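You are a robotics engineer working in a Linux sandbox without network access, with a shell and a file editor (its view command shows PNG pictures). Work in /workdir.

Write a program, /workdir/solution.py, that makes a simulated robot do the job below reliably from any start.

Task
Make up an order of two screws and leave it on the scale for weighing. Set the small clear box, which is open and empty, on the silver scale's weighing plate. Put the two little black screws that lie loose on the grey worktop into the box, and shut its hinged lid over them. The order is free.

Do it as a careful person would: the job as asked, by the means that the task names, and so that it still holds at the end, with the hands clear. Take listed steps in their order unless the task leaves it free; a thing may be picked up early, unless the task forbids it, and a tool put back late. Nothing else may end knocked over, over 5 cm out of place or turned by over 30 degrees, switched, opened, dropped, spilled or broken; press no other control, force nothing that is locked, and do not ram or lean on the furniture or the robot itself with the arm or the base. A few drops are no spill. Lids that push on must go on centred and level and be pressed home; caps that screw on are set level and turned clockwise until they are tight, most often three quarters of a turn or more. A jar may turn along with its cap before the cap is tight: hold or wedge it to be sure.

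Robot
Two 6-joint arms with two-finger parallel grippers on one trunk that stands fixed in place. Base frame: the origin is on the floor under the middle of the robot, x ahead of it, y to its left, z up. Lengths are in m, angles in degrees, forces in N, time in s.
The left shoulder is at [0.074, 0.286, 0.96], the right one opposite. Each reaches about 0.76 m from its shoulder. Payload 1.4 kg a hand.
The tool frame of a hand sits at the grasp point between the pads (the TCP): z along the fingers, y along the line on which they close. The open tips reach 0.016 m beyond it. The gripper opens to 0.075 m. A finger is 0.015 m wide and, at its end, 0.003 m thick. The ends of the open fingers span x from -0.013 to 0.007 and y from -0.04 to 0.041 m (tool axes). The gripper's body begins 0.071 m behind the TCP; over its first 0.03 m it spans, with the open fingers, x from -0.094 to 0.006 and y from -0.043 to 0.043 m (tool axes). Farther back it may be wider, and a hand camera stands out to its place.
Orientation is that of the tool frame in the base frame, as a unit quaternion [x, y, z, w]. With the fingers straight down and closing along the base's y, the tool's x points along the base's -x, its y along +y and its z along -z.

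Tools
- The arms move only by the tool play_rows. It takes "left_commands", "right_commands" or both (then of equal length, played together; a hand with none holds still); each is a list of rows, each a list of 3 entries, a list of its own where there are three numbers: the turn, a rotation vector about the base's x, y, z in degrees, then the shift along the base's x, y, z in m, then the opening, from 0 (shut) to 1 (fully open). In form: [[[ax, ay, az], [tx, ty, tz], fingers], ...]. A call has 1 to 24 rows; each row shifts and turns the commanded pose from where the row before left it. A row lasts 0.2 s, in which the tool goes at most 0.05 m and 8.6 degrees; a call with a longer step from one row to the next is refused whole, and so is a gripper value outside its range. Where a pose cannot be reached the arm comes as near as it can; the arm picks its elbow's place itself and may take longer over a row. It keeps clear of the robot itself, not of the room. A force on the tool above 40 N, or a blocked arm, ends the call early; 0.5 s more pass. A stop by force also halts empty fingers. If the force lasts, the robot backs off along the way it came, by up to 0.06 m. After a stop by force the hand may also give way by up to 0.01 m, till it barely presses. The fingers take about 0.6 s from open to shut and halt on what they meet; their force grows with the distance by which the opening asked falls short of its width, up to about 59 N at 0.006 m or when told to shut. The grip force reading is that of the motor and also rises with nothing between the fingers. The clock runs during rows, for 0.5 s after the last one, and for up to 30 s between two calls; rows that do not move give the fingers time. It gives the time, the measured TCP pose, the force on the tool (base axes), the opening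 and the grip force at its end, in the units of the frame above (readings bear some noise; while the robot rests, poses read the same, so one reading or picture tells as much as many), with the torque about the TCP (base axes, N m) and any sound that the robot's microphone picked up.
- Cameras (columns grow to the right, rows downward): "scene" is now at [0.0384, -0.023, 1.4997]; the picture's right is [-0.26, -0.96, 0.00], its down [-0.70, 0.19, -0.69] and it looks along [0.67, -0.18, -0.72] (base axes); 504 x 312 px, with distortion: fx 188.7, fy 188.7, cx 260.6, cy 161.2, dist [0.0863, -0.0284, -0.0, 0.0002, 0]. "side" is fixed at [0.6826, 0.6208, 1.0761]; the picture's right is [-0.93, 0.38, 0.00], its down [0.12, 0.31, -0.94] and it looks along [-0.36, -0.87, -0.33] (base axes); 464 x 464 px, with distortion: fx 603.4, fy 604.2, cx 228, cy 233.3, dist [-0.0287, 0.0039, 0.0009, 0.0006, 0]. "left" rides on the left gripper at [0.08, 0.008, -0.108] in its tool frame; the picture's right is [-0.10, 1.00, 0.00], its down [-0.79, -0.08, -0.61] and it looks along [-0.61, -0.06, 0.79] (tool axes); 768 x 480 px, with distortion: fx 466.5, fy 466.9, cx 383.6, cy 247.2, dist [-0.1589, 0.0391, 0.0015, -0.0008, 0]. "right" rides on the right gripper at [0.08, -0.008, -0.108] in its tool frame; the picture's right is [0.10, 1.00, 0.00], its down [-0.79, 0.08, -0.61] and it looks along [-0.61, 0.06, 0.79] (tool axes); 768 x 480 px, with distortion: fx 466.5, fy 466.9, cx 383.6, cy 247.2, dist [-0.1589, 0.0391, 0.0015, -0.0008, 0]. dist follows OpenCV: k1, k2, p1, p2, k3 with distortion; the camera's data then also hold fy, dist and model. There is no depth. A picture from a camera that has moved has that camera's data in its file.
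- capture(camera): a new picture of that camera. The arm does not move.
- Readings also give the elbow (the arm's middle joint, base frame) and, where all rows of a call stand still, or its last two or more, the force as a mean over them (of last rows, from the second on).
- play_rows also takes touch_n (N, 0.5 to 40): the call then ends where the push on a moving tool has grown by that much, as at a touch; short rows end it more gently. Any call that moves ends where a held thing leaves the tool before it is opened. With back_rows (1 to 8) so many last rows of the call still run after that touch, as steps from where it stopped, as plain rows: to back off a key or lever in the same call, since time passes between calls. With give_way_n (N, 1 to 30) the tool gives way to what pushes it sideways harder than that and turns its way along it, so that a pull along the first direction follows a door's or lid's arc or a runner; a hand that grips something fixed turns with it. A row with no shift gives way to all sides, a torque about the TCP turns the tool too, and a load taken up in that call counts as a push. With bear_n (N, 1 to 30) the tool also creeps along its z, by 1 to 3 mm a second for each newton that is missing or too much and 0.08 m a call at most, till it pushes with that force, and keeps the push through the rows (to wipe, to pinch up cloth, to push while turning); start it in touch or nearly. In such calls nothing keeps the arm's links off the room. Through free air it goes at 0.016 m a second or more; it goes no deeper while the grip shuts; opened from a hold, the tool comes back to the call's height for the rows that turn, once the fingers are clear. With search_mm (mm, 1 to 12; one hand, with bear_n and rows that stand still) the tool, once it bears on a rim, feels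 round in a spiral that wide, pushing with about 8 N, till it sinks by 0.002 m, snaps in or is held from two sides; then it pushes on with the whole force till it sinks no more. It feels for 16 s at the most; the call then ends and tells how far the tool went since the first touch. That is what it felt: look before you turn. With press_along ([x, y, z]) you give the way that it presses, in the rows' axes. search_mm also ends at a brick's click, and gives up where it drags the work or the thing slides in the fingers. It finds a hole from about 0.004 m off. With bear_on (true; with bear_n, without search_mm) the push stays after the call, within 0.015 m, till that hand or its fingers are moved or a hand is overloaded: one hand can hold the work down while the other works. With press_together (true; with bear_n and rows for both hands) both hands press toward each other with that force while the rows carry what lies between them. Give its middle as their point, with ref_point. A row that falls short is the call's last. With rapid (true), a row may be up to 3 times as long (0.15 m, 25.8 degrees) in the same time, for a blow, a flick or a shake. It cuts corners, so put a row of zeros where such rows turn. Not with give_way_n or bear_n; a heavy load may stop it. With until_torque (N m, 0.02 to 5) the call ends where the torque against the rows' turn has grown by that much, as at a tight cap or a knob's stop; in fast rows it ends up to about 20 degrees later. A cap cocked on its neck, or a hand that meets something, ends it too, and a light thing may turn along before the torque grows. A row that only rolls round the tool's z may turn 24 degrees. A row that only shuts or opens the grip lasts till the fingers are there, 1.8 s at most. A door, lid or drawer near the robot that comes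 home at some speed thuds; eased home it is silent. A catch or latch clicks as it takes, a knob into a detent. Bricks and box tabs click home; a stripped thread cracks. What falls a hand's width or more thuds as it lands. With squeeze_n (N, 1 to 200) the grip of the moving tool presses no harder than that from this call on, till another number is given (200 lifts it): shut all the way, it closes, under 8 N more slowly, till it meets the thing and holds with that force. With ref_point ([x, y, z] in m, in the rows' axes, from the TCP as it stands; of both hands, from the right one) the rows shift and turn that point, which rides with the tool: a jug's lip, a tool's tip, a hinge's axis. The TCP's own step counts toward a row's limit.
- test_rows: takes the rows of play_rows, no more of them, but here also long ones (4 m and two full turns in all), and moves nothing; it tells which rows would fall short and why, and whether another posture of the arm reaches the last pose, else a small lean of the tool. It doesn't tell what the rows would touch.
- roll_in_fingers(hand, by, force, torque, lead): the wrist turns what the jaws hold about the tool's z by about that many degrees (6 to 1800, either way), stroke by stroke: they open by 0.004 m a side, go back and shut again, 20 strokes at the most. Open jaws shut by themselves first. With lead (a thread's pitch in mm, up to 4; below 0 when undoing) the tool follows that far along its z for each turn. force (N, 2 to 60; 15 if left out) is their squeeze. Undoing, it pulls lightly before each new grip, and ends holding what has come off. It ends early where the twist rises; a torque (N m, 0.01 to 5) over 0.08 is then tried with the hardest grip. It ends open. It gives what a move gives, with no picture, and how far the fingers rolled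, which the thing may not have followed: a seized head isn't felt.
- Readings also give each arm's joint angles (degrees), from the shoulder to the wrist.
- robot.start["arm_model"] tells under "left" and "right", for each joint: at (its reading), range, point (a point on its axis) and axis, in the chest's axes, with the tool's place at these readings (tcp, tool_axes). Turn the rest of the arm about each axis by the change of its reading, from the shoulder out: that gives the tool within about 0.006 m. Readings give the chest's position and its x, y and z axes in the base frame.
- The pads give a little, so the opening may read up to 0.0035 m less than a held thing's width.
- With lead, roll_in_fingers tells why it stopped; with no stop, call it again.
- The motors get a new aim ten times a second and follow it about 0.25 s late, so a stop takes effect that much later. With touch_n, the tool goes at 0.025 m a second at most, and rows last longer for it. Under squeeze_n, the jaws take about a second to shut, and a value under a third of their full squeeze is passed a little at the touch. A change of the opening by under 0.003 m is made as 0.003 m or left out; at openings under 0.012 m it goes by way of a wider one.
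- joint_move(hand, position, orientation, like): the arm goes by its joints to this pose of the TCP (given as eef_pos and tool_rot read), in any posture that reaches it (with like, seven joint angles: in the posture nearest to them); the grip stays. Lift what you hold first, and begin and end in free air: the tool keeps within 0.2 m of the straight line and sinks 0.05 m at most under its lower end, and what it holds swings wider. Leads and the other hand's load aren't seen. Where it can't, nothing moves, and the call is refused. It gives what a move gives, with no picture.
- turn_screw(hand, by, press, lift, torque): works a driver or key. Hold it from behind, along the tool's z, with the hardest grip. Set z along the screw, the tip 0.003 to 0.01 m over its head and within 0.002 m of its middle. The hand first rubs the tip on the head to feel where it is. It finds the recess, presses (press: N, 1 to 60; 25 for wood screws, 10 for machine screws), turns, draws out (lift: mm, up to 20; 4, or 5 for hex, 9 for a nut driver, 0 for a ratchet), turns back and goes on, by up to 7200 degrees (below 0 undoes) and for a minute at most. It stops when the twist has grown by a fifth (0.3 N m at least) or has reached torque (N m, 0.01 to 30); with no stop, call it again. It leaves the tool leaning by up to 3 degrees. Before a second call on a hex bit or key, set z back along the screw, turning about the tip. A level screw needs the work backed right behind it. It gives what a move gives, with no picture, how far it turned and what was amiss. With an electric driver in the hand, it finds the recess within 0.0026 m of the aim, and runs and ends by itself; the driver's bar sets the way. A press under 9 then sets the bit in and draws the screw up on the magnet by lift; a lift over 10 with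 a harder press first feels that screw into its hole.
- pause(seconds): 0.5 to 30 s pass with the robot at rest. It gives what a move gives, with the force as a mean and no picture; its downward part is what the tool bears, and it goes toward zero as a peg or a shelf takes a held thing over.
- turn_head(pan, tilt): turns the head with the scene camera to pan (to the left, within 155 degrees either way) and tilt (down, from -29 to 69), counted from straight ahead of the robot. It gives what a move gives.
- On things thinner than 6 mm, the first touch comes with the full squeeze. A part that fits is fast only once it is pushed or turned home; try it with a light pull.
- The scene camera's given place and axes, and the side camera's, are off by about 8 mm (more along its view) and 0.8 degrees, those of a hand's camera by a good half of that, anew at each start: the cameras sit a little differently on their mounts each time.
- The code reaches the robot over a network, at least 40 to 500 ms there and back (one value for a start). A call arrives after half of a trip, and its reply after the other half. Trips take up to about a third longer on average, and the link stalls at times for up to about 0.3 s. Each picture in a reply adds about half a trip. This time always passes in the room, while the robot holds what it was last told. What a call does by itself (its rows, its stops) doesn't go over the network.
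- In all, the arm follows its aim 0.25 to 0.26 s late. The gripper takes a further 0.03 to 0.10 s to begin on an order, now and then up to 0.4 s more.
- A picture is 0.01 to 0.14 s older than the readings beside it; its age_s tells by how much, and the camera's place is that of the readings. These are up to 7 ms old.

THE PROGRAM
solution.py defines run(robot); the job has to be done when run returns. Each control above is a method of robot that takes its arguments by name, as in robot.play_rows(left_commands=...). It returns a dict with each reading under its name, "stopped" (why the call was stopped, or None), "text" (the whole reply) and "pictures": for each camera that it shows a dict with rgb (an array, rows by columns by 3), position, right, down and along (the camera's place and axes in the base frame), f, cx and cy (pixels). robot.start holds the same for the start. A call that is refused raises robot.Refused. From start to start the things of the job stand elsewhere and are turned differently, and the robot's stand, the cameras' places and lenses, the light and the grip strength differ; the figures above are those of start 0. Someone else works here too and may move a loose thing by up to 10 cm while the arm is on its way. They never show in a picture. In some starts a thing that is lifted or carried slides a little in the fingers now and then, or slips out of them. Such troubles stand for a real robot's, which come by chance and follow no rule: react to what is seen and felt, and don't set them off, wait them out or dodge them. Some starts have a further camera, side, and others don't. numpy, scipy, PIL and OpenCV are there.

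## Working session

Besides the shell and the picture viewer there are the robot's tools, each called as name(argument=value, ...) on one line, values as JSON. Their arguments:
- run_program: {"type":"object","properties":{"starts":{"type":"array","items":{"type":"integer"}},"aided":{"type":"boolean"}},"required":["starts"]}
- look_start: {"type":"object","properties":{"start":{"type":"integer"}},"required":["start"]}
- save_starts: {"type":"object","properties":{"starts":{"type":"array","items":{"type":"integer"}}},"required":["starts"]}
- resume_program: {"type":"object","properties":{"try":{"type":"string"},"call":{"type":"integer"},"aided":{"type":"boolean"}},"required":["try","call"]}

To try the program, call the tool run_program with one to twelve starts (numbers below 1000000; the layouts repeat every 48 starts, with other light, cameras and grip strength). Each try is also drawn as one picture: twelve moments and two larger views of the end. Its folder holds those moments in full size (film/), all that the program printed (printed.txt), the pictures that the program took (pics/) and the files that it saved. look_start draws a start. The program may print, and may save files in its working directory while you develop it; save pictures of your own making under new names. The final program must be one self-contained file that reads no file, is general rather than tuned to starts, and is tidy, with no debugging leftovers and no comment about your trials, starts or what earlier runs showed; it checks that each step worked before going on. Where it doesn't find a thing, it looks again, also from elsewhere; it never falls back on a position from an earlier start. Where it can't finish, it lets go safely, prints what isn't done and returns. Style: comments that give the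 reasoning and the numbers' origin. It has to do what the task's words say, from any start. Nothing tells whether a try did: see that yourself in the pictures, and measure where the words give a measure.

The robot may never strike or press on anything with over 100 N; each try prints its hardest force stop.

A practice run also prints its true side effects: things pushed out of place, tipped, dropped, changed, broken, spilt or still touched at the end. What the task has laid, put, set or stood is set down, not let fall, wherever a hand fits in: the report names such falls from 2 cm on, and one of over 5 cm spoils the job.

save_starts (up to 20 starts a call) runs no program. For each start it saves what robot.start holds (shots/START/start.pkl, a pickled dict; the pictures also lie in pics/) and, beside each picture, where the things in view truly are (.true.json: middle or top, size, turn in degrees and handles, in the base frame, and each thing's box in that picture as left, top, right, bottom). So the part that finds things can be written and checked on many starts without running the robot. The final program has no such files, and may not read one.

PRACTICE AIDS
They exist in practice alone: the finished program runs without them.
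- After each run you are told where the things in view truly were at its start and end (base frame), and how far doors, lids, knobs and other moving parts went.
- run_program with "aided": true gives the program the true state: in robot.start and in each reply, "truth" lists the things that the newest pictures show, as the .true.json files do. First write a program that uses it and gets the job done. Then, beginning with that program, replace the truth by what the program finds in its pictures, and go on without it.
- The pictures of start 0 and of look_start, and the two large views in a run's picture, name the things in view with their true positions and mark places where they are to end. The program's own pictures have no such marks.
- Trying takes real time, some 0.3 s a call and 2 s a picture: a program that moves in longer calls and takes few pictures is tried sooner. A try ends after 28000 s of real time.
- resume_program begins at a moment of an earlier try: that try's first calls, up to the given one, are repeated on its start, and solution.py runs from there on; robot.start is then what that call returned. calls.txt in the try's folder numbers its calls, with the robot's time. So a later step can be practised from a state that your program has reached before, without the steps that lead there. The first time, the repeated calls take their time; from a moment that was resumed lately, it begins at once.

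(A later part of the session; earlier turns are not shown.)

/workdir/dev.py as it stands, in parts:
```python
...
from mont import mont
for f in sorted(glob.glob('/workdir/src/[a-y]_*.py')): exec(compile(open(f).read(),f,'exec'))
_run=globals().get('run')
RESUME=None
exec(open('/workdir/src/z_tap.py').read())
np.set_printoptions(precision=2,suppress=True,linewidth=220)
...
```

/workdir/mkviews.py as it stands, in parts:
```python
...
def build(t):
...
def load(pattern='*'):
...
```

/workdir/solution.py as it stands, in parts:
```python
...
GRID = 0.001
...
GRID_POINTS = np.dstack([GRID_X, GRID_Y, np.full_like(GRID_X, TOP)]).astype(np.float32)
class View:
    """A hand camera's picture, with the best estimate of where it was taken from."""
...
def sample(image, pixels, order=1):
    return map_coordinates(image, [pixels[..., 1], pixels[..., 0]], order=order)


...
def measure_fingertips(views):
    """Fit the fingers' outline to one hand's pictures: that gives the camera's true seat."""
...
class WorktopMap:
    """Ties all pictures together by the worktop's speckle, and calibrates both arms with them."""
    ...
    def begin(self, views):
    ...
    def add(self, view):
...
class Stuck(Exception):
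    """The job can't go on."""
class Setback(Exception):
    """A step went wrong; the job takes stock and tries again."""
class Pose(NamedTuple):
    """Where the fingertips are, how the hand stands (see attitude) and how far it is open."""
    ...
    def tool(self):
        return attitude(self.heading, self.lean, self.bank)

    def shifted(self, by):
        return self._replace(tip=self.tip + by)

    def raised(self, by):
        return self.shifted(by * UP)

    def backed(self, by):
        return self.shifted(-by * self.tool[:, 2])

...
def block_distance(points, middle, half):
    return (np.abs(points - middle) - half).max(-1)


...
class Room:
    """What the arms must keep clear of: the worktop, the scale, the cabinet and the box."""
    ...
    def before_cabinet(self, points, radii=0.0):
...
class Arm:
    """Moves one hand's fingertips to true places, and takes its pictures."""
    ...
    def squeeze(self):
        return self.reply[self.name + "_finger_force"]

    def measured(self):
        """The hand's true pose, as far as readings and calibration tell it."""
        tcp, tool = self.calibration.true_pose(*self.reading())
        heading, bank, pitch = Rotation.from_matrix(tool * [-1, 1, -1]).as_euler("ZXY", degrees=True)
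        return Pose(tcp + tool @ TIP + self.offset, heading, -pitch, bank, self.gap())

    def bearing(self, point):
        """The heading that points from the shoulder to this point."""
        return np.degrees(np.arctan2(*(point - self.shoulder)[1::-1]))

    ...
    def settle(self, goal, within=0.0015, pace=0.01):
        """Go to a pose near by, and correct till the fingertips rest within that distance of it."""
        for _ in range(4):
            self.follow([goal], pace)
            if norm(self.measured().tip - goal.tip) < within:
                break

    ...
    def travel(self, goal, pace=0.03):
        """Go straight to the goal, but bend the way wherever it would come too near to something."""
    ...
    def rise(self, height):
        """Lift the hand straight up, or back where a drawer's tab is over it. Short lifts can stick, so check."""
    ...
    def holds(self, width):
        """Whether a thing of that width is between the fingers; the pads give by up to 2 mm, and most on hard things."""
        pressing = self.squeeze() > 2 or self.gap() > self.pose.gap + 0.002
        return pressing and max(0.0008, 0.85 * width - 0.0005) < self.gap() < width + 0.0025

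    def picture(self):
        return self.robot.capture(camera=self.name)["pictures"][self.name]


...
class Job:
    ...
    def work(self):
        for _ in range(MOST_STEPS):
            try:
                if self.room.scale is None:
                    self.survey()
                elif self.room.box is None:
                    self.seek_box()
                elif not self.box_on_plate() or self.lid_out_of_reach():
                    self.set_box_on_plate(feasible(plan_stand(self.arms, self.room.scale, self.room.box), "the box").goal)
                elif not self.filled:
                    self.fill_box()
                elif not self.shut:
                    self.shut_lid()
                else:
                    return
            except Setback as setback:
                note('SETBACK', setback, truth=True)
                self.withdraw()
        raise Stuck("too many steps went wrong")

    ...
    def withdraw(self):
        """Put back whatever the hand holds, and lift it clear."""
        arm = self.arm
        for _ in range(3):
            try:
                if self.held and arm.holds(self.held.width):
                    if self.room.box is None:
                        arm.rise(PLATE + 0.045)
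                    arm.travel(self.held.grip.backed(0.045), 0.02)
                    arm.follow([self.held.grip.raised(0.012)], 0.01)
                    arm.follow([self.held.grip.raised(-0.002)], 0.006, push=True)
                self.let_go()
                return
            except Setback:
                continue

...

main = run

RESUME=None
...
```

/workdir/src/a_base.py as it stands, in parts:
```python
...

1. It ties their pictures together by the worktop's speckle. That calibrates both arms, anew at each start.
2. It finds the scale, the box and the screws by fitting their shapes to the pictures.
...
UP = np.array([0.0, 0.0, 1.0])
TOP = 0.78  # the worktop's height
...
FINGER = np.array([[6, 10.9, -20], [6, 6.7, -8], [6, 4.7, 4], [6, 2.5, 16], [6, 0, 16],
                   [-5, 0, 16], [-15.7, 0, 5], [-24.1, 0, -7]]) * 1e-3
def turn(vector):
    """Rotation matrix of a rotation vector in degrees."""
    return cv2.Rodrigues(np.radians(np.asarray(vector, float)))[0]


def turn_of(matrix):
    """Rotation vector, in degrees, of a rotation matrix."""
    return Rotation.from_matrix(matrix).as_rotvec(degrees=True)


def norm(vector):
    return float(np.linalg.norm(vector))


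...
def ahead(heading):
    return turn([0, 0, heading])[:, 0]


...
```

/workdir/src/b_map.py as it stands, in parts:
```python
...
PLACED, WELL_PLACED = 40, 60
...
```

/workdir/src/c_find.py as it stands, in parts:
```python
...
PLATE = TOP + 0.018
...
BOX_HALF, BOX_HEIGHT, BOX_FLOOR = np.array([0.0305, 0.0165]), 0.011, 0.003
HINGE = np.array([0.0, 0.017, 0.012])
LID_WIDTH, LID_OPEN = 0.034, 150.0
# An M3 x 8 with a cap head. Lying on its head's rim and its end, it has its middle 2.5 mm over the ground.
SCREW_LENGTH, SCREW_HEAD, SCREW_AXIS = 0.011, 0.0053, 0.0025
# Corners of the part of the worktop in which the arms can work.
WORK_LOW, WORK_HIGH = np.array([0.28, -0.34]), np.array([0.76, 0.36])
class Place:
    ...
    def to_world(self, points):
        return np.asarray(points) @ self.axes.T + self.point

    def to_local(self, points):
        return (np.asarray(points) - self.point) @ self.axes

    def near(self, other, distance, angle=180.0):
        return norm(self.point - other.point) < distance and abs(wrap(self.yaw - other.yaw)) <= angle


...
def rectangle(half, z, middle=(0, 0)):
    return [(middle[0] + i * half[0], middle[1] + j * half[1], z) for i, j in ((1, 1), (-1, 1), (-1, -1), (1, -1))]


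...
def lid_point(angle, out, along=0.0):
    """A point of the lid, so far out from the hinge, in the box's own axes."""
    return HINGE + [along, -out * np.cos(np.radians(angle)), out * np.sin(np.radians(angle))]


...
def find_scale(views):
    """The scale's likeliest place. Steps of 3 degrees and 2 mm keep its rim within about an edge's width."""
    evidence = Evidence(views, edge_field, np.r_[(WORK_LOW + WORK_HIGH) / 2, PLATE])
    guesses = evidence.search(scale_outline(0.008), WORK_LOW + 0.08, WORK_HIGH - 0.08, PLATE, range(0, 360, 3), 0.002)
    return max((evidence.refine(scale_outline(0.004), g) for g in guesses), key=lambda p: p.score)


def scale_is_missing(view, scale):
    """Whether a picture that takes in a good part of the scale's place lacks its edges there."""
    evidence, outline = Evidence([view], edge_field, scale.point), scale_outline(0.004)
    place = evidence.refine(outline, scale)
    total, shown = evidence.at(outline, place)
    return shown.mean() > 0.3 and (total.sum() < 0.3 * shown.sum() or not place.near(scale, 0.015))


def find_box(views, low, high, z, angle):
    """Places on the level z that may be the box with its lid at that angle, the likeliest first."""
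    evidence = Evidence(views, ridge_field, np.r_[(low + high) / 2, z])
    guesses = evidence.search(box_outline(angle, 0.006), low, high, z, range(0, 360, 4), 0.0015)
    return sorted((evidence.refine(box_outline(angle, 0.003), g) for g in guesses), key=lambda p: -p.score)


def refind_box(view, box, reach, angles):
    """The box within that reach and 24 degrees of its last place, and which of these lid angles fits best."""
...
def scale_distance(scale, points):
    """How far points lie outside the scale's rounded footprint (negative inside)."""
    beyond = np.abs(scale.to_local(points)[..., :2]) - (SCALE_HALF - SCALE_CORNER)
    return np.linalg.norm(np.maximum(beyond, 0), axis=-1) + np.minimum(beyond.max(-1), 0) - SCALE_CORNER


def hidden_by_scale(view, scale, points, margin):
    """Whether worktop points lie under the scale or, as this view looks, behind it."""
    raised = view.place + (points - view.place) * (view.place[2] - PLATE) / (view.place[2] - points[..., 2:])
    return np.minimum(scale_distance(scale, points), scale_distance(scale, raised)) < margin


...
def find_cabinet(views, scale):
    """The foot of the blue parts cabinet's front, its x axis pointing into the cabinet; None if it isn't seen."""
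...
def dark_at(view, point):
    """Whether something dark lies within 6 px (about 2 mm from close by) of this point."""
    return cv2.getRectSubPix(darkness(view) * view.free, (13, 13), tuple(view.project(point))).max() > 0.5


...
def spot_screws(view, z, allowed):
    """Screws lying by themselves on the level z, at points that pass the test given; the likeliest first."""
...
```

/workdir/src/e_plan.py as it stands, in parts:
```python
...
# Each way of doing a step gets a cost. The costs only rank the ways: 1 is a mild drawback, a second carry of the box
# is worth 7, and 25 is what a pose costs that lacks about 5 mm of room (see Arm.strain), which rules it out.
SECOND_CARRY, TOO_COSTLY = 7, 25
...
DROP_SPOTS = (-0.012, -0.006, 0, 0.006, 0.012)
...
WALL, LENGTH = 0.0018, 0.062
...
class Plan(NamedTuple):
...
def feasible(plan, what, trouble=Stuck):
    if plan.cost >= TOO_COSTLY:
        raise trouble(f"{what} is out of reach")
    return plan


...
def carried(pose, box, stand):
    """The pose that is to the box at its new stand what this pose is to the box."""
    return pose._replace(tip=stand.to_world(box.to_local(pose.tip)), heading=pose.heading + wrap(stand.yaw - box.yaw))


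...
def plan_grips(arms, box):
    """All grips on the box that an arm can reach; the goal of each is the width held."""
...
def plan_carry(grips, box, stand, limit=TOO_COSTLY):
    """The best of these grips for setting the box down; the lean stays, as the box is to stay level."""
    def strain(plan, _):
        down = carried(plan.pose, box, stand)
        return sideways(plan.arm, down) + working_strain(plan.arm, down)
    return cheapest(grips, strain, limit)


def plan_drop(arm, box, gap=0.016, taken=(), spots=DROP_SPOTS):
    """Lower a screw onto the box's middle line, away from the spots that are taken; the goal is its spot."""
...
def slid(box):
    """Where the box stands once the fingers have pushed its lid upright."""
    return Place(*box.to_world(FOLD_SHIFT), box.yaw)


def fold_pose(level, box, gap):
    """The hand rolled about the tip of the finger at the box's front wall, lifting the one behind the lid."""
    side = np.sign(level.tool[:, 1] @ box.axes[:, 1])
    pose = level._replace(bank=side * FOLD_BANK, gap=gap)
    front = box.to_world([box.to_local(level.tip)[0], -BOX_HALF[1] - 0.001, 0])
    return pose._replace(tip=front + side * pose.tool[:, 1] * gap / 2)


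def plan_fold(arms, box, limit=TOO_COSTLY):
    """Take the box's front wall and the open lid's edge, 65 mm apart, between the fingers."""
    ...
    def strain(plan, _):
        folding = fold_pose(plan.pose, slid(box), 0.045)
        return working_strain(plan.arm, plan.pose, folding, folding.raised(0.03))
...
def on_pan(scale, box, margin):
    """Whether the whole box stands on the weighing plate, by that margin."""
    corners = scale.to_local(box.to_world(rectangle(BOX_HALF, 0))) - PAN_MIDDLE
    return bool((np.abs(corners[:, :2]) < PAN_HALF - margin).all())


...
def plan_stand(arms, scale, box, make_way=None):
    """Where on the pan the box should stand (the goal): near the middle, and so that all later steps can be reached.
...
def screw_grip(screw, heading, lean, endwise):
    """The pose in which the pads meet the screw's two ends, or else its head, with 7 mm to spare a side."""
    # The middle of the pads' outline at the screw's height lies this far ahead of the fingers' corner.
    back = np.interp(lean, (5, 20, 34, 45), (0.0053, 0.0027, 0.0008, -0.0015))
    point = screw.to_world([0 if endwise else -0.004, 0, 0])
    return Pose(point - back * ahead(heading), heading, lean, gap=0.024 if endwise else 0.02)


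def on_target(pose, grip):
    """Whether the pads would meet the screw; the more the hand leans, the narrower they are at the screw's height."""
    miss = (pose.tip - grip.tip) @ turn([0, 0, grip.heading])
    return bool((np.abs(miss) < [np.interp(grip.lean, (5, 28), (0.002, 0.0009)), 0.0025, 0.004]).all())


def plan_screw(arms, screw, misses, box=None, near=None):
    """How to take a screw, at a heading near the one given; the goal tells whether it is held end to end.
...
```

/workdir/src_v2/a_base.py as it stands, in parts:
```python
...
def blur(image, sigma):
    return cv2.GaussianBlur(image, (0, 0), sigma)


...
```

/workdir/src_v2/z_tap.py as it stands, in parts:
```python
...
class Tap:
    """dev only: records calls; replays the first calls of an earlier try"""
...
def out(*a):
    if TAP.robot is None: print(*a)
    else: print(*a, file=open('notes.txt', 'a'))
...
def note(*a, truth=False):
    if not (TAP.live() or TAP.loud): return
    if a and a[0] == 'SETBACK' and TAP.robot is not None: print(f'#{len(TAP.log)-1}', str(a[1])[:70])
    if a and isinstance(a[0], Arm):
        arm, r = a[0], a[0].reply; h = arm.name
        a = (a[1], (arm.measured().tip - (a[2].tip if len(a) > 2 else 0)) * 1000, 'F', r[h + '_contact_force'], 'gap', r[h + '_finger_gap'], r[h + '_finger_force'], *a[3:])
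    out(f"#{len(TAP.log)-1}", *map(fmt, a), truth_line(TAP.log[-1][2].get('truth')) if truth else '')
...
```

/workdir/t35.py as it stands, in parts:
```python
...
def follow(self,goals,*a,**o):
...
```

```bash
cd /workdir; python3 - <<'EOF'
import re
p='src/e_plan.py'; s=open(p).read()
s=s.replace("lacks about 5 mm of room","lacks about 6 mm of room")
s=s.replace("# The middle of the pads' outline at the screw's height lies this far ahead of the fingers' corner.",
 "# At the screw's height, the pads have their middle about this far ahead of the fingers' corner (see FINGER).")
open(p,'w').write(s)
p='src/c_find.py'; s=open(p).read()
s=s.replace("LID_WIDTH, LID_OPEN = 0.034, 150.0\n","LID_WIDTH, LID_OPEN = 0.034, 150.0\nLID_LAID_BACK = 110  # beyond this angle the lid is out of the way of fingers that reach into the box\n")
open(p,'w').write(s)
p='src/a_base.py'; s=open(p).read()
s=s.replace("That calibrates both arms, anew at each start.","That calibrates both arms and both cameras.")
open(p,'w').write(s)
EOF
cat > src/f_job.py <<'EOF'


# ---- The job ----

SCREWS = 2
MOST_STEPS = 30  # the job takes five steps if nothing goes wrong
# The left hand's fingertips, heading, lean and gap for the first pictures; the right hand's are mirrored. They overlap,
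# take in the whole work area, and differ enough in posture and gap to tell the arms' and cameras' errors apart.
SURVEY = [((0.33, 0.20, 0.96), 0, -5, 0.075), ((0.42, 0.22, 0.92), 0, 15, 0.03), ((0.40, 0.12, 0.93), -15, 0, 0.01)]
# Spots whose pictures from 13 cm away cover the work area, for a thing that is missing.
LOOKOUTS = [np.array([x, y, TOP]) for x, wide in ((0.32, 0.2), (0.4, 0.28), (0.53, 0.22), (0.66, 0.26))
            for y in (-wide, -0.08, 0.08, wide)]
# Scores (1 is a perfect match) from which a find counts. The fewer places are tried, the less a chance match reaches,
# so a box needs the most anywhere in the room, less near its last place, and the least right on it.
SURE_SCALE, SURE_SCREW = 0.3, 0.87
SURE_BOX, MOVED_BOX, SAME_BOX = 0.45, 0.35, 0.26
LID_ANGLES = range(0, 151, 10)


class Hold(NamedTuple):
    """Where the thing in the hand was taken, and its width between the fingers."""
    grip: Pose
    width: float


class Job:
    """Always does the first step that isn't done, by what is known of the room; a setback only changes that."""

    def __init__(self, robot):
        self.room = Room()
        self.arms = [Arm(robot, name, self.room) for name in ("right", "left")]
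        self.map = WorktopMap([arm.calibration for arm in self.arms])
        self.arm = self.arms[0]  # the one at work; the other is parked
        self.held = None
        self.expected_box = self.expected_screw = np.r_[(WORK_LOW + WORK_HIGH) / 2, TOP]  # where a search begins
        self.loose = []  # screws seen outside the box
        self.inside = []  # screws seen in the box (its own axes)
        self.released = []  # spots along the box at which the fingers let a screw go
        self.decoys = []  # places of finds that may have been false
        self.surveys = self.lifted = self.misses = self.folds = 0
        self.filled = self.shut = False

    def work(self):
        room = self.room
        for _ in range(MOST_STEPS):
            try:
                if room.scale is None:
                    self.survey()
                elif room.box is None:
                    self.seek_box()
                elif not self.box_on_plate() or self.lid_out_of_reach():
                    self.set_box_on_plate(feasible(plan_stand(self.arms, room.scale, room.box), "the box").goal)
                elif not self.filled:
                    self.fill_box()
                elif not self.shut:
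                    self.shut_lid()
                else:
                    return
            except Setback as setback:
                note('SETBACK', setback, truth=True)
                self.withdraw()
        raise Stuck("too many steps went wrong")

    def box_on_plate(self):
        room = self.room
        return bool(room.scale and room.box and room.box.point[2] == PLATE and on_pan(room.scale, room.box, 0))

    def lid_out_of_reach(self):
        """Whether the box must be turned for its lid; at twice a carry's cost, that is sure to pay."""
        return not self.shut and plan_fold(self.arms, self.room.box).cost > 2 * SECOND_CARRY

    def left_to_do(self):
        steps = {"set the box on the scale": self.box_on_plate(), "put both screws in": self.filled,
                 "shut the lid": self.shut}
        return [step for step, done in steps.items() if not done]

    # Moving and looking

    def park(self, arm):
        if norm(arm.pose.tip - arm.parking.tip) > 0.01:
            arm.travel(arm.parking._replace(gap=arm.pose.gap), 0.04)

    def bring(self, arm, pose):
        """Take one hand to a pose, with the other out of its way, and look from there."""
        if arm is not self.arm:
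            self.park(self.arm)
        self.arm = arm
        arm.travel(pose, 0.035)
        return self.look()

    def look(self, touching=False):
        """A picture from the hand at work, which also tells where its fingertips truly are."""
        arm = self.arm
        view = View(arm.picture(), arm.calibration, arm.gap(), touching)
        self.map.add(view)
        arm.offset = np.zeros(3)
        if view.matches >= PLACED:
            arm.offset = view.place + view.axes @ arm.calibration.tip_seen - arm.measured().tip
        note('look', arm.name[0], view.matches, arm.offset * 1000, truth=True)
        if scale_is_missing(view, self.room.scale):
            self.room.scale = None
            raise Setback("the scale isn't where it was")
        self.room.cabinet = self.room.cabinet or find_cabinet(self.map.views, self.room.scale)
        return view

    def step_back(self):
        """Look at what lies under the lifted fingertips; the more the hand leans, the farther back it must be."""
        pose = self.arm.pose
        return self.bring(self.arm, pose.shifted(-0.0008 * pose.lean * ahead(pose.heading)))

    def withdraw(self):
        """Set whatever the hand holds down where it was taken, and lift the hand clear."""
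        arm = self.arm
        for _ in range(3):
            with suppress(Setback):
                if self.held and arm.holds(self.held.width):
                    if self.room.box is None:
                        arm.rise(PLATE + 0.045)
                    arm.travel(self.held.grip.backed(0.045), 0.02)
                    arm.follow([self.held.grip.raised(0.012)], 0.01)
                    arm.follow([self.held.grip.raised(-0.002)], 0.006, push=True)
                self.let_go()
                return

    def let_go(self):
        """Open just enough to free what is held (wider, the fingers would jam in the box), and rise over the lid."""
        arm = self.arm
        if arm.pose.gap < 0.01:
            arm.grip(max(arm.gap() + (0.005 if arm.gap() < 0.02 else 0.009), 0.012), squeeze_n=200)
        self.held, arm.load = None, np.zeros((0, 3))
        arm.rise(PLATE + 0.04)

    def search_from(self, point):
        """Pictures of this point and then of ever farther spots, each from both arms where they can see it."""
        for spot in [point] + sorted(LOOKOUTS, key=lambda spot: norm(spot - point)):
            for arm in sorted(self.arms, key=lambda arm: norm(arm.shoulder - spot)):
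                heading = arm.bearing(spot)
                # As steeply as the arm's reach allows, and with the fingers together, so that they hide little.
                poses = (Pose(spot - back * ahead(heading), heading, lean, gap=0.012).backed(0.13)
                         for back, lean in ((0.03, 0), (0.03, 15), (0.03, 30), (0.06, 35), (0.10, 35)))
                pose = next((pose for pose in poses if arm.strain(pose) < 1), None)
                # More than 15 cm across the middle, an arm would come near the parked one.
                if pose and spot[1] * arm.side > -0.15:
                    yield self.bring(arm, pose)

    # Finding the things

    def survey(self):
        """Calibrate both arms and find the things. If it has to be done again, it is done from a little elsewhere."""
        views, room = [], self.room
        elsewhere = np.array([-0.02, -0.03, 0.02]) * (self.surveys % 3)
        self.surveys += 1
        self.park(self.arms[1])
        if room.cabinet:
            self.park(self.arms[0])
        for arm in self.arms:
            self.arm, shots = arm, []
            for tip, heading, lean, gap in SURVEY:
                arm.follow([Pose((tip + elsewhere) * [1, arm.side, 1], heading * arm.side, lean, gap=gap)], 0.045)
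                shots.append((arm.picture(), arm.calibration, arm.gap()))
            measure_fingertips([View(*shot) for shot in shots])
            views += [View(*shot) for shot in shots]
            self.park(arm)
        self.map.begin(views)
        scale = find_scale(views)
        if scale.score < SURE_SCALE:
            raise Setback("the scale wasn't seen")
        room.scale, room.cabinet, room.box, self.loose = scale, find_cabinet(views, scale), None, []
        # One hand's pictures do for a first try, in half the time; seek_box follows if they don't show the box.
        self.spot_box(views[:len(SURVEY)], WORK_LOW, WORK_HIGH)
        if room.box:
            self.expected_box = room.box.point
        for view in views:
            self.spot_loose_screws(view)
        note([v.matches for v in views], 'scale', room.scale, 'cab', room.cabinet, 'box', room.box, 'scr', *self.loose)

    def spot_box(self, views, low, high):
        """Look for the box between two corners of the floor plan: on the worktop, or else on the scale."""
        room = self.room
        for level in (TOP, PLATE):
            for box in find_box(views, low, high, level, room.lid):
                note('spot_box', box)
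                on_level = (scale_distance(room.scale, box.point) < 0) == (level == PLATE)
                doubted = any(norm(box.point - decoy) < 0.02 for decoy in self.decoys)
                if on_level and room.before_cabinet(box.point[None])[0] > 0 and box.score >= SURE_BOX + 0.1 * doubted:
                    room.box = box
                    return

    def seek_box(self):
        for view in self.search_from(self.expected_box):
            # A picture has its middle about 10 cm before the camera; far from that, other edges can pass for the box.
            middle = view.place[:2] + 0.1 * ahead(self.arm.pose.heading)[:2]
            self.spot_box([view], np.maximum(middle - 0.16, WORK_LOW), np.minimum(middle + 0.16, WORK_HIGH))
            if self.room.box:
                return
        raise Stuck("the box wasn't found")

    def check_box(self, view, reach=0.015, lids=None):
        """Measure the box anew from close by (and its lid, if angles are given), and count the screws in it."""
        room = self.room
        box, lid = refind_box(view, room.box, reach, lids or (room.lid,))
        note('box', box, lid)
        if box.score < (SAME_BOX if box.near(room.box, 0.005, 8) else MOVED_BOX):
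            self.decoys.append(room.box.point)
            room.box = None
            raise Setback("the box isn't where it was")
        room.box, room.lid, self.expected_box = box, lid, box.point
        self.count_screws(view)
        return box

    def count_screws(self, view):
        """Walls and glare may hide a screw but never add one, so the largest count stands."""
        box = self.room.box

        def in_box(points):
            return block_distance(box.to_local(points)[:, :2], 0, BOX_HALF) < 0

        if self.lifted:
            seen = spot_screws(view, box.point[2] + BOX_FLOOR, in_box)
            note('inside', *seen)
            if len(seen) >= len(self.inside):
                self.inside = [box.to_local(screw.point) for screw in seen[:self.lifted]]

    def spot_loose_screws(self, view):
        """Remember the sure screws that this picture shows outside the box; give these and the faint ones too.

        The other screws in the room lie in drawers or on other ground, so the worktop's speckle has to show about a
        screw. One that has slipped from the fingers may also lie on the scale.
        """
        room = self.room
        speckled = cv2.blur(view.worktop.astype(np.float32), (50, 50))

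        def beside_box(points):
            return room.box is None or block_distance(room.box.to_local(points)[:, :2], 0, BOX_HALF) > 0.001

        def on_worktop(points):
            cells = (points[:, :2] - GRID_POINTS[0, 0, :2]) / GRID
            return ((sample(speckled, cells) > 0.2) & (room.before_cabinet(points) > 0) & beside_box(points)
                    & ~hidden_by_scale(view, room.scale, points, 0.0))

        def on_scale(points):
            # The strip that holds display and button is left out, as the digits are black and as large as a screw.
            panel = block_distance(room.scale.to_local(points)[:, :2], [-0.086, -0.017], [0.0125, 0.048])
            return (scale_distance(room.scale, points) < -0.002) & (panel > 0.002) & beside_box(points)

        seen = spot_screws(view, TOP, on_worktop) + (spot_screws(view, PLATE, on_scale) if self.lifted else [])
        for screw in seen:
            if screw.score >= max([SURE_SCREW] + [other.score for other in self.loose if other.near(screw, 0.015)]):
                self.forget(screw)
                self.loose.append(screw)
        return seen

    def forget(self, screw):
        """Finds within 15 mm, a screw's length and a picture's error, are the same screw."""
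        self.loose = [other for other in self.loose if not other.near(screw, 0.015)]

    def spot_again(self, view, screw):
        return next((seen for seen in self.spot_loose_screws(view) if seen.near(screw, 0.025)), None)

    # The box

    def set_box_on_plate(self, stand):
        room = self.room
        plan = plan_carry(plan_grips(self.arms, room.box), room.box, stand)
        arm = plan.arm
        note('stand', stand, 'carry', plan)
        # Two looks on the way down: the first finds a box that has been moved, the second sets the aim.
        box = self.check_box(self.bring(arm, plan.pose.backed(0.035)))
        _, _, grip, width = feasible(plan_carry(plan_grips([arm], box), box, stand), "the box", Setback)
        arm.settle(grip.backed(0.015), 0.002)
        before, box = box, self.check_box(self.look(), 0.006)
        grip = carried(grip, before, box)
        arm.settle(grip, 0.002)
        note(arm, 'down', grip)
        # A single wall bears the full squeeze, which keeps the box level; the hollow box as a whole gets far less.
        arm.grip(0.0, squeeze_n=200 if width == WALL else 15)
        note(arm, 'shut', grip)
        if not arm.holds(width):
            raise Setback("the box isn't gripped as meant")
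        grip = grip._replace(tip=np.r_[grip.tip[:2], arm.measured().tip[2]], gap=0.0)
        self.held = Hold(grip, width)
        corners = np.r_[rectangle(BOX_HALF, 0), [lid_point(room.lid, LID_WIDTH, s * BOX_HALF[0]) for s in (-1, 1)]]
        room.box, arm.load = None, (box.to_world(corners) - grip.tip) @ grip.tool
        down = carried(grip, box, stand)
        try:
            arm.rise(grip.tip[2] + PLATE + 0.012 - box.point[2])
            arm.travel(down.raised(0.015), 0.025)
            self.look()
            note(arm, 'over pan', down)
            # Aimed 4 mm too low, the box is sure to stand before the fingers open; the soft arm makes that a few N.
            arm.follow([down.raised(-0.004)], 0.006, push=True)
            note(arm, 'down', down)
        finally:
            self.expected_box = np.r_[arm.measured().tip[:2], TOP]
        room.box = stand
        self.let_go()
        self.check_box(self.step_back(), 0.02)

    # The screws

    def fill_box(self):
        """Fetch one more screw, or find the box filled.

        Two screws that touch, or one that lies against a wall, may not show in the box. They count as well if the
        fingers let them go in there and none is to be seen anywhere else.
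        """
        if len(self.inside) < SCREWS and (len(self.released) >= SCREWS or not self.loose):
            self.seek_screws()
        if len(self.inside) < SCREWS and self.loose:
            self.fetch_screw(min(self.loose, key=lambda s: norm(s.point - self.arm.shoulder) - 5 * s.score))
        elif max(len(self.inside), len(self.released)) >= SCREWS:
            self.filled = True
        else:
            raise Stuck("a screw wasn't found")

    def seek_screws(self):
        """Look into the box along its length, then over the whole worktop, till a missing screw shows."""
        if self.lifted >= SCREWS:
            plan = feasible(plan_fold(self.arms, self.room.box), "the box")
            self.check_box(self.bring(plan.arm, plan.pose.backed(0.045)))
        views, faint = self.search_from(self.expected_screw), []
        while len(self.inside) < SCREWS and not self.loose and (view := next(views, None)):
            faint += self.spot_loose_screws(view)
            self.count_screws(view)
        # A screw on the worktop's very edge only shows faintly; but unlike a thing beyond the edge, it shows at the
        # same place from different sides.
        if not self.loose and len(self.released) < SCREWS:
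            note('faint', *faint)
            for screw in sorted(faint, key=lambda screw: -screw.score):
                doubted = any(norm(screw.point - decoy) < 0.015 for decoy in self.decoys)
                if not doubted and sum(screw.near(other, 0.004) for other in faint) > 1:
                    self.loose.append(screw)
                    self.decoys.append(screw.point)

    def fetch_screw(self, screw):
        """Put a screw into the box; or first move the box, if it stands in the way of a much better grip."""
        box = self.room.box
        fillers = [arm for arm in self.arms if self.drop_for(arm).cost < 15]  # at most 3 mm short of room
        plan, unhindered = plan_screw(fillers, screw, self.misses, box), plan_screw(self.arms, screw, self.misses)
        note('screw', screw, plan, unhindered, 'local', box.to_local(screw.point) * 1000)
        stand = plan.cost > unhindered.cost + 3 and plan_stand(self.arms, self.room.scale, box, unhindered).goal
        if stand:
            self.set_box_on_plate(stand)
        else:
            self.pick_screw(screw, feasible(plan, "a screw"))
            self.drop_screw()

    def pick_screw(self, screw, plan):
        arm, self.expected_screw = plan.arm, screw.point
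        screw = self.refind_screw(self.bring(arm, plan.pose.backed(0.035)), screw)
        if screw.upright:
            self.push_over(screw, plan.pose)
        # This close to the worktop, the hand may only turn a little; for more it starts afresh from above.
        _, _, grip, endwise = again = plan_screw([arm], screw, self.misses, self.room.box, plan.pose.heading)
        if again.cost > plan.cost + 2 or norm(turn_of(grip.tool @ plan.pose.tool.T)) > 25:
            raise self.missed(screw, "the screw lies otherwise than it seemed")
        arm.follow([grip.backed(0.008).raised(0.004)], 0.008)
        for _ in range(3):
            self.land(grip)
            # Between the fingers the screw lies in shadow; if it doesn't show there, the earlier measure stands.
            screw = self.spot_again(self.look(touching=True), screw) or screw
            grip = screw_grip(screw, grip.heading, grip.lean, endwise)
            note('miss', (arm.measured().tip - grip.tip) @ turn([0, 0, grip.heading]) * 1000)
            if on_target(arm.measured(), grip):
                break
        if (grip.tip - arm.measured().tip) @ ahead(grip.heading) > 0.002:
            raise self.missed(screw, "the fingers fall short of the screw, and would push it away")
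        width = SCREW_LENGTH if endwise else SCREW_HEAD
        if endwise:
            self.pinch_gently()
        else:
            arm.grip(SCREW_HEAD - 0.0011, squeeze_n=200)  # about 10 N, at the fingers' 59 N for 6 mm
        note(arm, 'shut', grip)
        if not arm.holds(width):
            raise self.missed(screw, "the screw isn't gripped as meant")
        self.forget(screw)
        self.lifted, self.misses = self.lifted + 1, 0
        self.held = Hold(grip._replace(gap=arm.pose.gap), width)

    def refind_screw(self, view, screw):
        """Measure a screw anew. A glint can spoil its shape; if its place is still dark, the old measure stands."""
        seen = self.spot_again(view, screw)
        note('seen', seen)
        self.forget(screw)
        if seen:
            self.forget(seen)
            self.loose.append(seen)
        elif not dark_at(view, screw.point + SCREW_AXIS * UP):
            raise Setback("the screw isn't where it was")
        return seen or screw

    def missed(self, screw, why):
        """Count a miss. After two, a faint find may be no screw at all, and has to show anew."""
        self.misses += 1
        if screw.score < SURE_SCREW and self.misses >= 2:
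            self.forget(screw)
        return Setback(why)

    def push_over(self, screw, near):
        """Lay a standing screw down, or it might stand in the box too, under the lid: push it 6 mm over its foot."""
        arm = self.arm
        beside = near._replace(tip=screw.point + 0.006 * UP - 0.001 * ahead(near.heading))
        arm.settle(beside, 0.002)
        inward = np.sign(beside.tool[:, 1] @ (self.room.scale.point - screw.point)) * beside.tool[:, 1]
        arm.follow([beside.shifted((beside.gap / 2 + 0.005) * inward)], 0.01, push=True)
        self.expected_screw = screw.point
        self.forget(screw)
        raise Setback("the screw stood on its head")

    def land(self, grip):
        """Set the open fingertips down about a screw.

        The joints' friction scatters a landing by about as much as the pads allow, and on the ground the fingertips
        stick. So the hand hops, taking half of each miss off its aim, till a landing is good.
        """
        arm, drift = self.arm, np.zeros(3)
        for _ in range(6):
            aim = grip.shifted(-drift)
            arm.follow([aim.raised(0.006), aim.raised(-0.002)], 0.003, push=True)
            note('hop', (arm.measured().tip - grip.tip) @ turn([0, 0, grip.heading]) * 1000)
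            if on_target(arm.measured(), grip):
                return
            drift += 0.5 * (arm.measured().tip - grip.tip) * [1, 1, 0]

    def pinch_gently(self):
        """Take a screw end to end. A hard pinch this low on the pads could shoot it away.

        4 N is the least that surely slides the fingers over the ground; if they stop short, they get 9 N. Asked for
        7.5 mm, they stay off a screw that swings crosswise. A reading of 12 to 30 N means that they met the screw too
        fast for the limit, and then they close anew from a little wider.
        """
        arm = self.arm
        for opening in (arm.pose.gap, 0.0165, 0.018):
            if opening != arm.pose.gap:
                arm.grip(opening, squeeze_n=200)
            arm.grip(0.0075, squeeze_n=4)
            if arm.gap() > SCREW_LENGTH + 0.0003:
                arm.grip(0.0075, squeeze_n=9)
            note(arm, 'pinch')
            if not 12 < arm.squeeze() < 30:
                return

    def check_hold(self):
        if not self.arm.holds(self.held.width):
            raise Setback("the screw has left the fingers")

    def drop_for(self, arm, gap=0.016):
        """Plan a screw's place in the box. The first one leaves the other arm the end that is nearer to it."""
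        box, other = self.room.box, next(other for other in self.arms if other is not arm)
        reserved = np.copysign(DROP_SPOTS[-1], box.to_local(other.shoulder)[0])
        return plan_drop(arm, box, gap, [point[0] for point in self.inside] or self.released or [reserved])

    def drop_screw(self):
        """Carry the screw low, look at the box from 9 mm over its walls, and let go just over its floor."""
        arm, box = self.arm, self.room.box
        try:
            arm.rise(PLATE + (0.04 if self.held.grip.tip[2] >= PLATE else 0.006))
            self.check_hold()
            arm.offset = np.zeros(3)  # it was measured on an arm that was bent by the touch
            _, _, drop, spot = feasible(self.drop_for(arm, arm.pose.gap), "the box", Setback)
            arm.travel(drop.raised(0.02), 0.025)
            drop = carried(drop, box, self.check_box(self.look()))
            arm.settle(drop.raised(0.014))
            arm.follow([drop], 0.005)
            note(arm, 'in', drop)
        finally:
            self.expected_screw = np.r_[arm.measured().tip[:2], TOP]
        self.check_hold()
        self.released.append(spot)
        self.let_go()
        self.check_box(self.step_back())

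    # The lid

    def shut_lid(self):
        room = self.room
        plan = feasible(plan_fold(self.arms, room.box), "the lid")
        arm = plan.arm
        note('fold', plan)
        box = self.check_box(self.bring(arm, plan.pose.backed(0.045)), lids=LID_ANGLES if self.folds else None)
        if not self.lid_is_home():
            self.fold_lid(feasible(plan_fold([arm], box), "the lid", Setback).pose)
        self.shut = self.lid_is_home()

    def lid_is_home(self):
        """The lid is seen to lie flat, and its catch was heard; or it stayed silent though pressed a second time."""
        return self.room.lid <= 10 and (self.room.clicked or self.folds > 1)

    def fold_lid(self, level):
        """Shut the lid between the fingers of one hand: the box is so light that any other push would only move it."""
        arm, room, box = self.arm, self.room, self.room.box
        self.folds, room.clicked = self.folds + 1, False
        arm.settle(level.raised(0.03), 0.002)
        arm.follow([level], 0.008, push=True)
        note(arm, 'down', level)
        # Closing softly, one finger raises the lid till it stands upright, while the other backs the front wall.
        arm.grip(0.06, squeeze_n=2)
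        if room.lid > LID_LAID_BACK:
            arm.grip(0.04)
            note(arm, 'upright', level)
            room.box = box = slid(box)
            arm.grip(0.06)
        # Rolled, the hand closes on. The raised finger tips the lid over and comes down on it, till the catch clicks.
        for gap in (0.062, 0.052, 0.044, 0.036, 0.028, 0.022, 0.017):
            arm.follow([fold_pose(level, box, gap)], 0.005, push=True)
            note(arm, f'fold {gap}', arm.pose)
            if room.clicked:
                break
        # Both fingers come free before the hand rises, or the front one might catch the lid's edge.
        arm.follow([fold_pose(level, box, gap + 0.012).shifted(0.003 * (UP - box.axes[:, 1]))], 0.005, squeeze_n=200)
        arm.rise(PLATE + 0.05)
        self.check_box(self.bring(arm, level.backed(0.045)), lids=LID_ANGLES)


def run(robot):
    job = Job(robot)
    try:
        job.work()
    except (Stuck, robot.Refused) as trouble:
        print(f"Stopped, as {trouble}. Not done: {'; '.join(job.left_to_do())}.")
        with suppress(robot.Refused):
            job.withdraw()
    for arm in job.arms:
        with suppress(Setback, robot.Refused):
            job.park(arm)
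EOF
cat > build.py <<'EOF'
import sys,glob,re
# build.py [final] | [exp file] [resume_try call]
a=sys.argv[1:]
parts=[open(f).read() for f in sorted(glob.glob('/workdir/src/[a-y]_*.py'))]
if a and a[0]=='final':
    s=re.sub(r'^ *note\(.*\n','',''.join(parts),flags=re.M).replace('except Setback as setback:','except Setback:')
    open(a[1] if len(a)>1 else '/workdir/solution.py','w').write(s); sys.exit()
exp=open(a.pop(0)).read() if a and a[0].endswith('.py') else 'main = run\n'
res=(a[0],int(a[1])) if a else None
open('/workdir/solution.py','w').write(''.join(parts)+'\n\n'+exp+f'\nRESUME={res!r}\n'+open('/workdir/src/z_tap.py').read())
EOF
python3 build.py final /tmp/final.py; python3 -m py_compile /tmp/final.py; wc /tmp/final.py; awk 'length>120{print FILENAME": "FNR": "length}' /tmp/final.py; grep -n "note\|start\b\|trial\|try \|tries" /tmp/final.py | grep "#\|\"\"\"" ; python3 -m pyflakes /tmp/final.py 2>&1 | head; cat dev.py; cat t6.py; cat t35.py; ls runs | tail -12
```

```text
 1807 12025 93934 /tmp/final.py
835:    """A step went wrong; the job takes stock and tries again."""
python3.13: No module named pyflakes
import pickle,sys,time,glob,os
from mont import mont
for f in sorted(glob.glob('/workdir/src/[a-y]_*.py')): exec(compile(open(f).read(),f,'exec'))
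_run=globals().get('run')
RESUME=None
exec(open('/workdir/src/z_tap.py').read())
np.set_printoptions(precision=2,suppress=True,linewidth=220)
def getlog(t): return pickle.load(open(sorted(glob.glob(f'/workdir/runs/{t}*'))[0]+'/log.pkl','rb'))
def replayer(t,loud=True):
    L=getlog(t); tap=Tap(None,L,len(L)-1); tap.loud=loud
    return tap
def ortho(V,z,xr,yr,res,grid=0.02):
    X,Y=np.meshgrid(np.arange(*xr,res),np.arange(*yr,res)); P=np.dstack([X,Y,np.full_like(X,z)]).astype(np.float32)
    acc=0;w=0
    for v in V:
        uv=v.project(P); m=cv2.remap(v.free,uv,None,0).astype(float)[...,None]
        acc=acc+m*cv2.remap(v.rgb[...,::-1].copy(),uv,None,cv2.INTER_CUBIC); w=w+m
    im=(255*(acc/np.maximum(w,1)/255)**0.7).astype(np.uint8)
    if grid:
        for x in np.arange(np.ceil(xr[0]/grid)*grid,xr[1]-res,grid):
            for y in np.arange(np.ceil(yr[0]/grid)*grid,yr[1]-res,grid):
                cv2.circle(im,(int(round((x-xr[0])/res)),int(round((y-yr[0])/res))),1,(0,0,255) if abs(x*10-round(x*10))<1e-6 or abs(y*10-round(y*10))<1e-6 else (0,255,0),-1)
    return im
def overlay(v,P,size=400,span=0.06,c=None,gamma=0.7,dots=True):
    X=P.mean(0) if c is None else c; m=v.project(X); w=span*v.focal/np.linalg.norm(X-v.place); k=size/2/w
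    A=np.array([[k,0,size/2-k*m[0]],[0,k,size/2-k*m[1]]])
    im=cv2.warpAffine((255*(v.rgb[...,::-1]/255.)**gamma).astype(np.uint8),A,(size,size),flags=cv2.INTER_CUBIC)
    if dots:
        for p in v.project(P): cv2.circle(im,tuple(np.round(A@np.r_[p,1]).astype(int)),1,(0,0,255),-1)
    return im
def finger_points(v):
    place,axes=v.calibration.mount()
    share=np.linspace(0,1,4)[:,None,None]
    pts=(FINGER[:-1]+share*np.diff(FINGER,axis=0)).reshape(-1,3)
    pts=np.concatenate([(pts+[0,v.gap/2,0])*[1,s,1] for s in(-1,1)])
    return ((pts-place)@axes)@v.axes.T+v.place
def pic(L,k,cam=None,gamma=0.7):
    p=L[k][2]['pictures']; p=p[cam or list(p)[0]]
    return (255*(p['rgb'][...,::-1]/255.)**gamma).astype(np.uint8)
exec(open('/workdir/t5.py').read().split("if __name__")[0])
def layout(n):
    T=truth(n); g=lambda k:[t for t in T if t['name']==k]
    sc=g('kitchen scale')[0]; scale=Place(*sc['centre'][:2],PLATE,sc['yaw']+90)
    b=g('clear screw box')[0]; box=Place(*b['centre'][:2],TOP,b['yaw'])
    scr=[Screw(*t['centre'][:2],TOP,t['yaw']) for t in g('motor screw') if t['centre'][2]<0.79]
    inw=scale.axes[:,0]; d=max(scale.point@inw+0.115,box.point@inw+0.045)
    if abs(scale.yaw)<1: d=min(x for x in (0.645,0.695,0.745) if x>=d)
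    for t in T:
        if 'cabinet drawer' in t['name']: d=np.array(t['centre'])[:2]@inw[:2]-0.07
        if t['name']=='top drawer' and abs(scale.yaw)<1: d=t['centre'][0]+0.134
    d={18:0.545,45:0.595,7:0.745}.get(n,d)
    return scale,box,scr,Place(*(inw*d)[:2],TOP,scale.yaw)
if __name__=='__main__':
  for n in (map(int,sys.argv[1:]) if sys.argv[1:] else range(48)):
    st=pickle.load(open(f'/workdir/shots/{n}/start.pkl','rb')); room=Room(); arms=[Arm(Fake(st),h,room) for h in('right','left')]
    room.scale,box,scr,room.cabinet=layout(n); t=time.time(); room.box=box
    S=plan_stand(arms,room.scale,box); dt=time.time()-t
    if S.goal is None: print(n,'NO STAND'); continue
    C=plan_carry(plan_grips(arms,box),box,S.goal); F=plan_fold(arms,S.goal); D=[plan_drop(a,S.goal,spots=[0]) for a in arms]
    f=lambda P:f"{P.arm.name[0]} h{P.pose.heading:.0f} l{P.pose.lean} c{P.cost:.1f}" if P.arm else 'NONE'
    out=f"{n} {dt:.0f}s off{((room.scale.to_local(S.goal.point)-PAN_MIDDLE)[:2]*1000).round().astype(int)} y{S.goal.yaw:.0f} carry {f(C)} {'L' if C.goal>0.01 else ''} fold {f(F)} drop {[round(float(p.cost),1) for p in D]}"
    room.box=S.goal
    for s in scr:
        P=plan_screw(arms,s,0,S.goal); out+=f" | {f(P)}"+(f" a{wrap(P.pose.heading-s.yaw+90*P.goal,180):.0f} {'' if P.goal else 'ACROSS'}" if P.arm else '')
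    print(out,flush=True)
exec(open('/workdir/dev.py').read())
tap=replayer(sys.argv[1],False); lo,hi=int(sys.argv[2]),int(sys.argv[3])
of=Arm.follow
def follow(self,goals,*a,**o):
    k=len(tap.log)-1
    if lo<=k<=hi:
        m=self.measured(); print('call',k,'from',fmt(m),self.spare(m)*1000)
        for g in goals:
            j=self.joints_for(g); P,r=self.hull(g,j); h=self.room.height_over(P,True)-r
            print('   ',fmt(g),self.spare(g)*1000,'lowest',h.argmin(),'elbow',j[2].round(),'sd',(scale_distance(self.room.scale,P[[0,h.argmin(),-3]])*1000).round())
    if k>hi: raise EOFError
    of(self,goals,*a,**o)
Arm.follow=follow
try: Job(tap).work()
except (EOFError,AssertionError) as e: print('end',e)
049_start46
050_start34
051_start162
051_start185
051_start186
051_start189
051_start237
051_start39
052_start189
052_start237
052_start285
052_start333
```

```bash
cd /workdir; cat > t40.py <<'EOF'
import sys,glob,pickle,os
src,try_=sys.argv[1],sys.argv[2]
if src.endswith('.py'): exec(compile(open(src).read(),src,'exec'))
else:
    for f in sorted(glob.glob(f'/workdir/{src}/[a-y]_*.py')): exec(compile(open(f).read(),f,'exec'))
RESUME=None
exec(open('/workdir/src/z_tap.py').read())
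L=pickle.load(open(f'/workdir/runs/{try_}/log.pkl','rb')); tap=Tap(None,L,len(L)-1)
job=Job(tap)
try: job.work(); end='done'
except (EOFError,AssertionError,Stuck) as e: end=repr(e)
pickle.dump(([(n,k) for n,k,_ in tap.log],end),open(f'/tmp/cmp_{os.path.basename(src)}_{try_}.pkl','wb'))
print(src,try_,len(tap.log),len(L),end)
EOF
cat > t41.py <<'EOF'
import sys,pickle,numpy as np
for t in sys.argv[1:]:
    (a,ea),(b,eb)=[pickle.load(open(f'/tmp/cmp_{s}_{t}.pkl','rb')) for s in ('src_v2','final.py')]
    worst=0;bad=None
    for i,((n,k),(m,l)) in enumerate(zip(a,b)):
        if n!=m or k.keys()!=l.keys(): bad=bad or i; continue
        for key in k:
            if key.endswith('commands'):
                if len(k[key])!=len(l[key]): bad=bad or i; continue
                worst=max(worst,max(abs(np.array(r[1])-s[1]).max()*1000 for r,s in zip(k[key],l[key])),max(abs(r[2]-s[2])*75 for r,s in zip(k[key],l[key])))
            elif k[key]!=l[key]: bad=bad or i
    print(t,len(a),len(b),ea,eb,'worst mm',worst,'first differing',bad)
EOF
T="051_start39 051_start185 051_start162 052_start237 052_start189 050_start34"
export OMP_NUM_THREADS=1
time (for t in $T; do python3 t40.py src_v2 $t & python3 t40.py /tmp/final.py $t; wait; done); python3 t41.py $T
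```

```text
/tmp/final.py 051_start39 87 88 done
src_v2 051_start39 87 88 done
/tmp/final.py 051_start185 43 100 AssertionError((43, 'capture', 'pause'))
src_v2 051_start185 43 100 AssertionError((43, 'capture', 'pause'))
src_v2 051_start162 50 91 AssertionError((50, 'capture', 'play_rows'))
/tmp/final.py 051_start162 50 91 AssertionError((50, 'capture', 'play_rows'))
/tmp/final.py 052_start237 81 128 AssertionError((81, 'play_rows', 'pause'))
src_v2 052_start237 81 128 AssertionError((81, 'play_rows', 'pause'))
src_v2 052_start189 67 73 AssertionError((67, 'play_rows', 'pause'))
/tmp/final.py 052_start189 67 73 AssertionError((67, 'play_rows', 'pause'))
051_start39 87 87 done done worst mm 5.993392753100513 first differing None
051_start185 43 43 AssertionError((43, 'capture', 'pause')) AssertionError((43, 'capture', 'pause')) worst mm 0.04966009042639552 first differing None
051_start162 50 50 AssertionError((50, 'capture', 'play_rows')) AssertionError((50, 'capture', 'play_rows')) worst mm 5.440132234757894 first differing 49
052_start237 81 81 AssertionError((81, 'play_rows', 'pause')) AssertionError((81, 'play_rows', 'pause')) worst mm 1.4903834640505043 first differing None
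052_start189 67 67 AssertionError((67, 'play_rows', 'pause')) AssertionError((67, 'play_rows', 'pause')) worst mm 3.999602946807901 first differing 56Traceback (most recent call last):
  File "/workdir/t40.py", line 9, in <module>
    job=Job(tap)
  File "/tmp/final.py", line 1336, in __init__
    self.arms = [Arm(robot, name, self.room) for name in ("right", "left")]
                 ~~~^^^^^^^^^^^^^^^^^^^^^^^^
  File "/tmp/final.py", line 910, in __init__
    self.calibration = Calibration(self.kinematics, robot.start["pictures"][name], *self.reading())
                                                    ~~~~~~~~~~~~~~~~~~~~~~~^^^^^^
KeyError: 'left'
Traceback (most recent call last):
  File "/workdir/t40.py", line 9, in <module>
    job=Job(tap)
  File "/workdir/src_v2/f_job.py", line 34, in __init__
    self.arms = [Arm(robot, name, self.room) for name in ("right", "left")]
                 ~~~^^^^^^^^^^^^^^^^^^^^^^^^
  File "/workdir/src_v2/d_arm.py", line 94, in __init__
    self.calibration = Calibration(self.kinematics, robot.start["pictures"][name], *self.reading())
                                                    ~~~~~~~~~~~~~~~~~~~~~~~^^^^^^
KeyError: 'left'

real	1m22.887s
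user	2m37.965s
sys	0m4.712s
Traceback (most recent call last):
  File "/workdir/t41.py", line 3, in <module>
    (a,ea),(b,eb)=[pickle.load(open(f'/tmp/cmp_{s}_{t}.pkl','rb')) for s in ('src_v2','final.py')]
                               ~~~~^^^^^^^^^^^^^^^^^^^^^^^^^^^^^^
FileNotFoundError: [Errno 2] No such file or directory: '/tmp/cmp_src_v2_050_start34.pkl'
```

```bash
cd /workdir; cat > t42.py <<'EOF'
import sys,pickle,numpy as np
for t in sys.argv[1:]:
    (a,ea),(b,eb)=[pickle.load(open(f'/tmp/cmp_{s}_{t}.pkl','rb')) for s in ('src_v2','final.py')]
    pos=np.zeros(3); out=[]
    for i,((n,k),(m,l)) in enumerate(zip(a,b)):
        for key in k:
            if key.endswith('commands'):
                d=(np.sum([r[1] for r in k[key]],0)-np.sum([r[1] for r in l[key]],0))*1000
                if np.abs(d).max()>0.3 or len(k[key])!=len(l[key]): out.append(f"{i}:{len(k[key])}/{len(l[key])} {d.round(1)}")
    print(t,*out,sep='\n   ')
EOF
python3 t42.py 051_start39 051_start162 052_start237 052_start189; head -5 runs/050_start34/calls.txt; python3 - <<'EOF'
import pickle,glob
print({tuple(sorted(pickle.load(open(f,'rb'))['pictures'])) for f in glob.glob('/workdir/shots/*/start.pkl')})
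EOF
```

```text
051_start39
   46:2/2 [ 0.2 -0.5 -0. ]
   61:1/1 [-0.   0.2 -0.5]
   62:1/1 [-0.6  0.6 -4.2]
   63:3/3 [ 0.9 -0.7  5.5]
   65:4/4 [-0.4  0.2 -1.6]
   67:6/6 [ 0.3 -0.1  1.1]
   72:3/3 [-0.6 -0.1 -0.5]
   74:4/4 [ 0.3 -0.3  1.2]
   81:2/2 [ 0.8 -0.4  0.7]
   82:2/2 [-0.8  0.4 -0.7]
   83:1/1 [-0.7  0.1 -1.8]
   85:5/5 [ 0.2 -0.2  0.9]
051_start162
   28:4/4 [-0.1  0.1  0.6]
   33:24/24 [-0.5  0.  -0.4]
   41:11/11 [-2.  -2.7 -0.1]
   43:3/3 [ 2.8  6.8 -2.6]
   44:3/3 [-0.4 -2.6  2.7]
   45:3/3 [0.3 0.5 0.3]
   46:3/3 [0.2 0.  1.1]
   47:5/5 [-0.3  1.1 -3.8]
   49:1/2 [ 0.5 -1.3  3.3]
052_start237
   60:1/1 [ 0.2 -0.3  0. ]
   61:1/1 [ 0.2 -0.3  0. ]
   62:1/1 [-0.5  0.6 -1. ]
   63:3/3 [ 0.2 -0.2  0.9]
   70:20/20 [-0.1  0.3  0.1]
052_start189
   19:1/1 [-0.1 -0.2 -0.4]
   20:1/1 [0.1 0.3 0.4]
   22:2/2 [-2.4 -1.  -1.9]
   23:1/1 [-2.1 -0.6 -1.4]
   25:3/3 [4.1 1.2 3. ]
   26:18/18 [0.2 0.3 0.1]
   28:4/4 [0.6 0.  1. ]
   30:4/4 [-0.6 -0.1 -0.9]
   31:2/2 [0.3 0.2 0.7]
   33:12/12 [ 0.2 -0.  -0.6]
   39:2/2 [-0.8 -0.2 -0.5]
   40:16/16 [ 0.5 -0.1  0.6]
   43:1/1 [0.3 1.4 3.7]
   44:3/3 [-0.6 -0.1 -2.6]
   46:5/5 [-0.3 -0.8 -1.7]
   48:6/6 [ 0.5 -0.7 -0.3]
   51:21/21 [-0.8 -0.  -0.3]
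   56:8/9 [ 0.  -0.2  0.3]
1 2.7 s play_rows
2 3.7 s play_rows
3 4.0 s capture
4 5.4 s play_rows
5 5.6 s capture
{('left', 'right', 'scene', 'side')}
```

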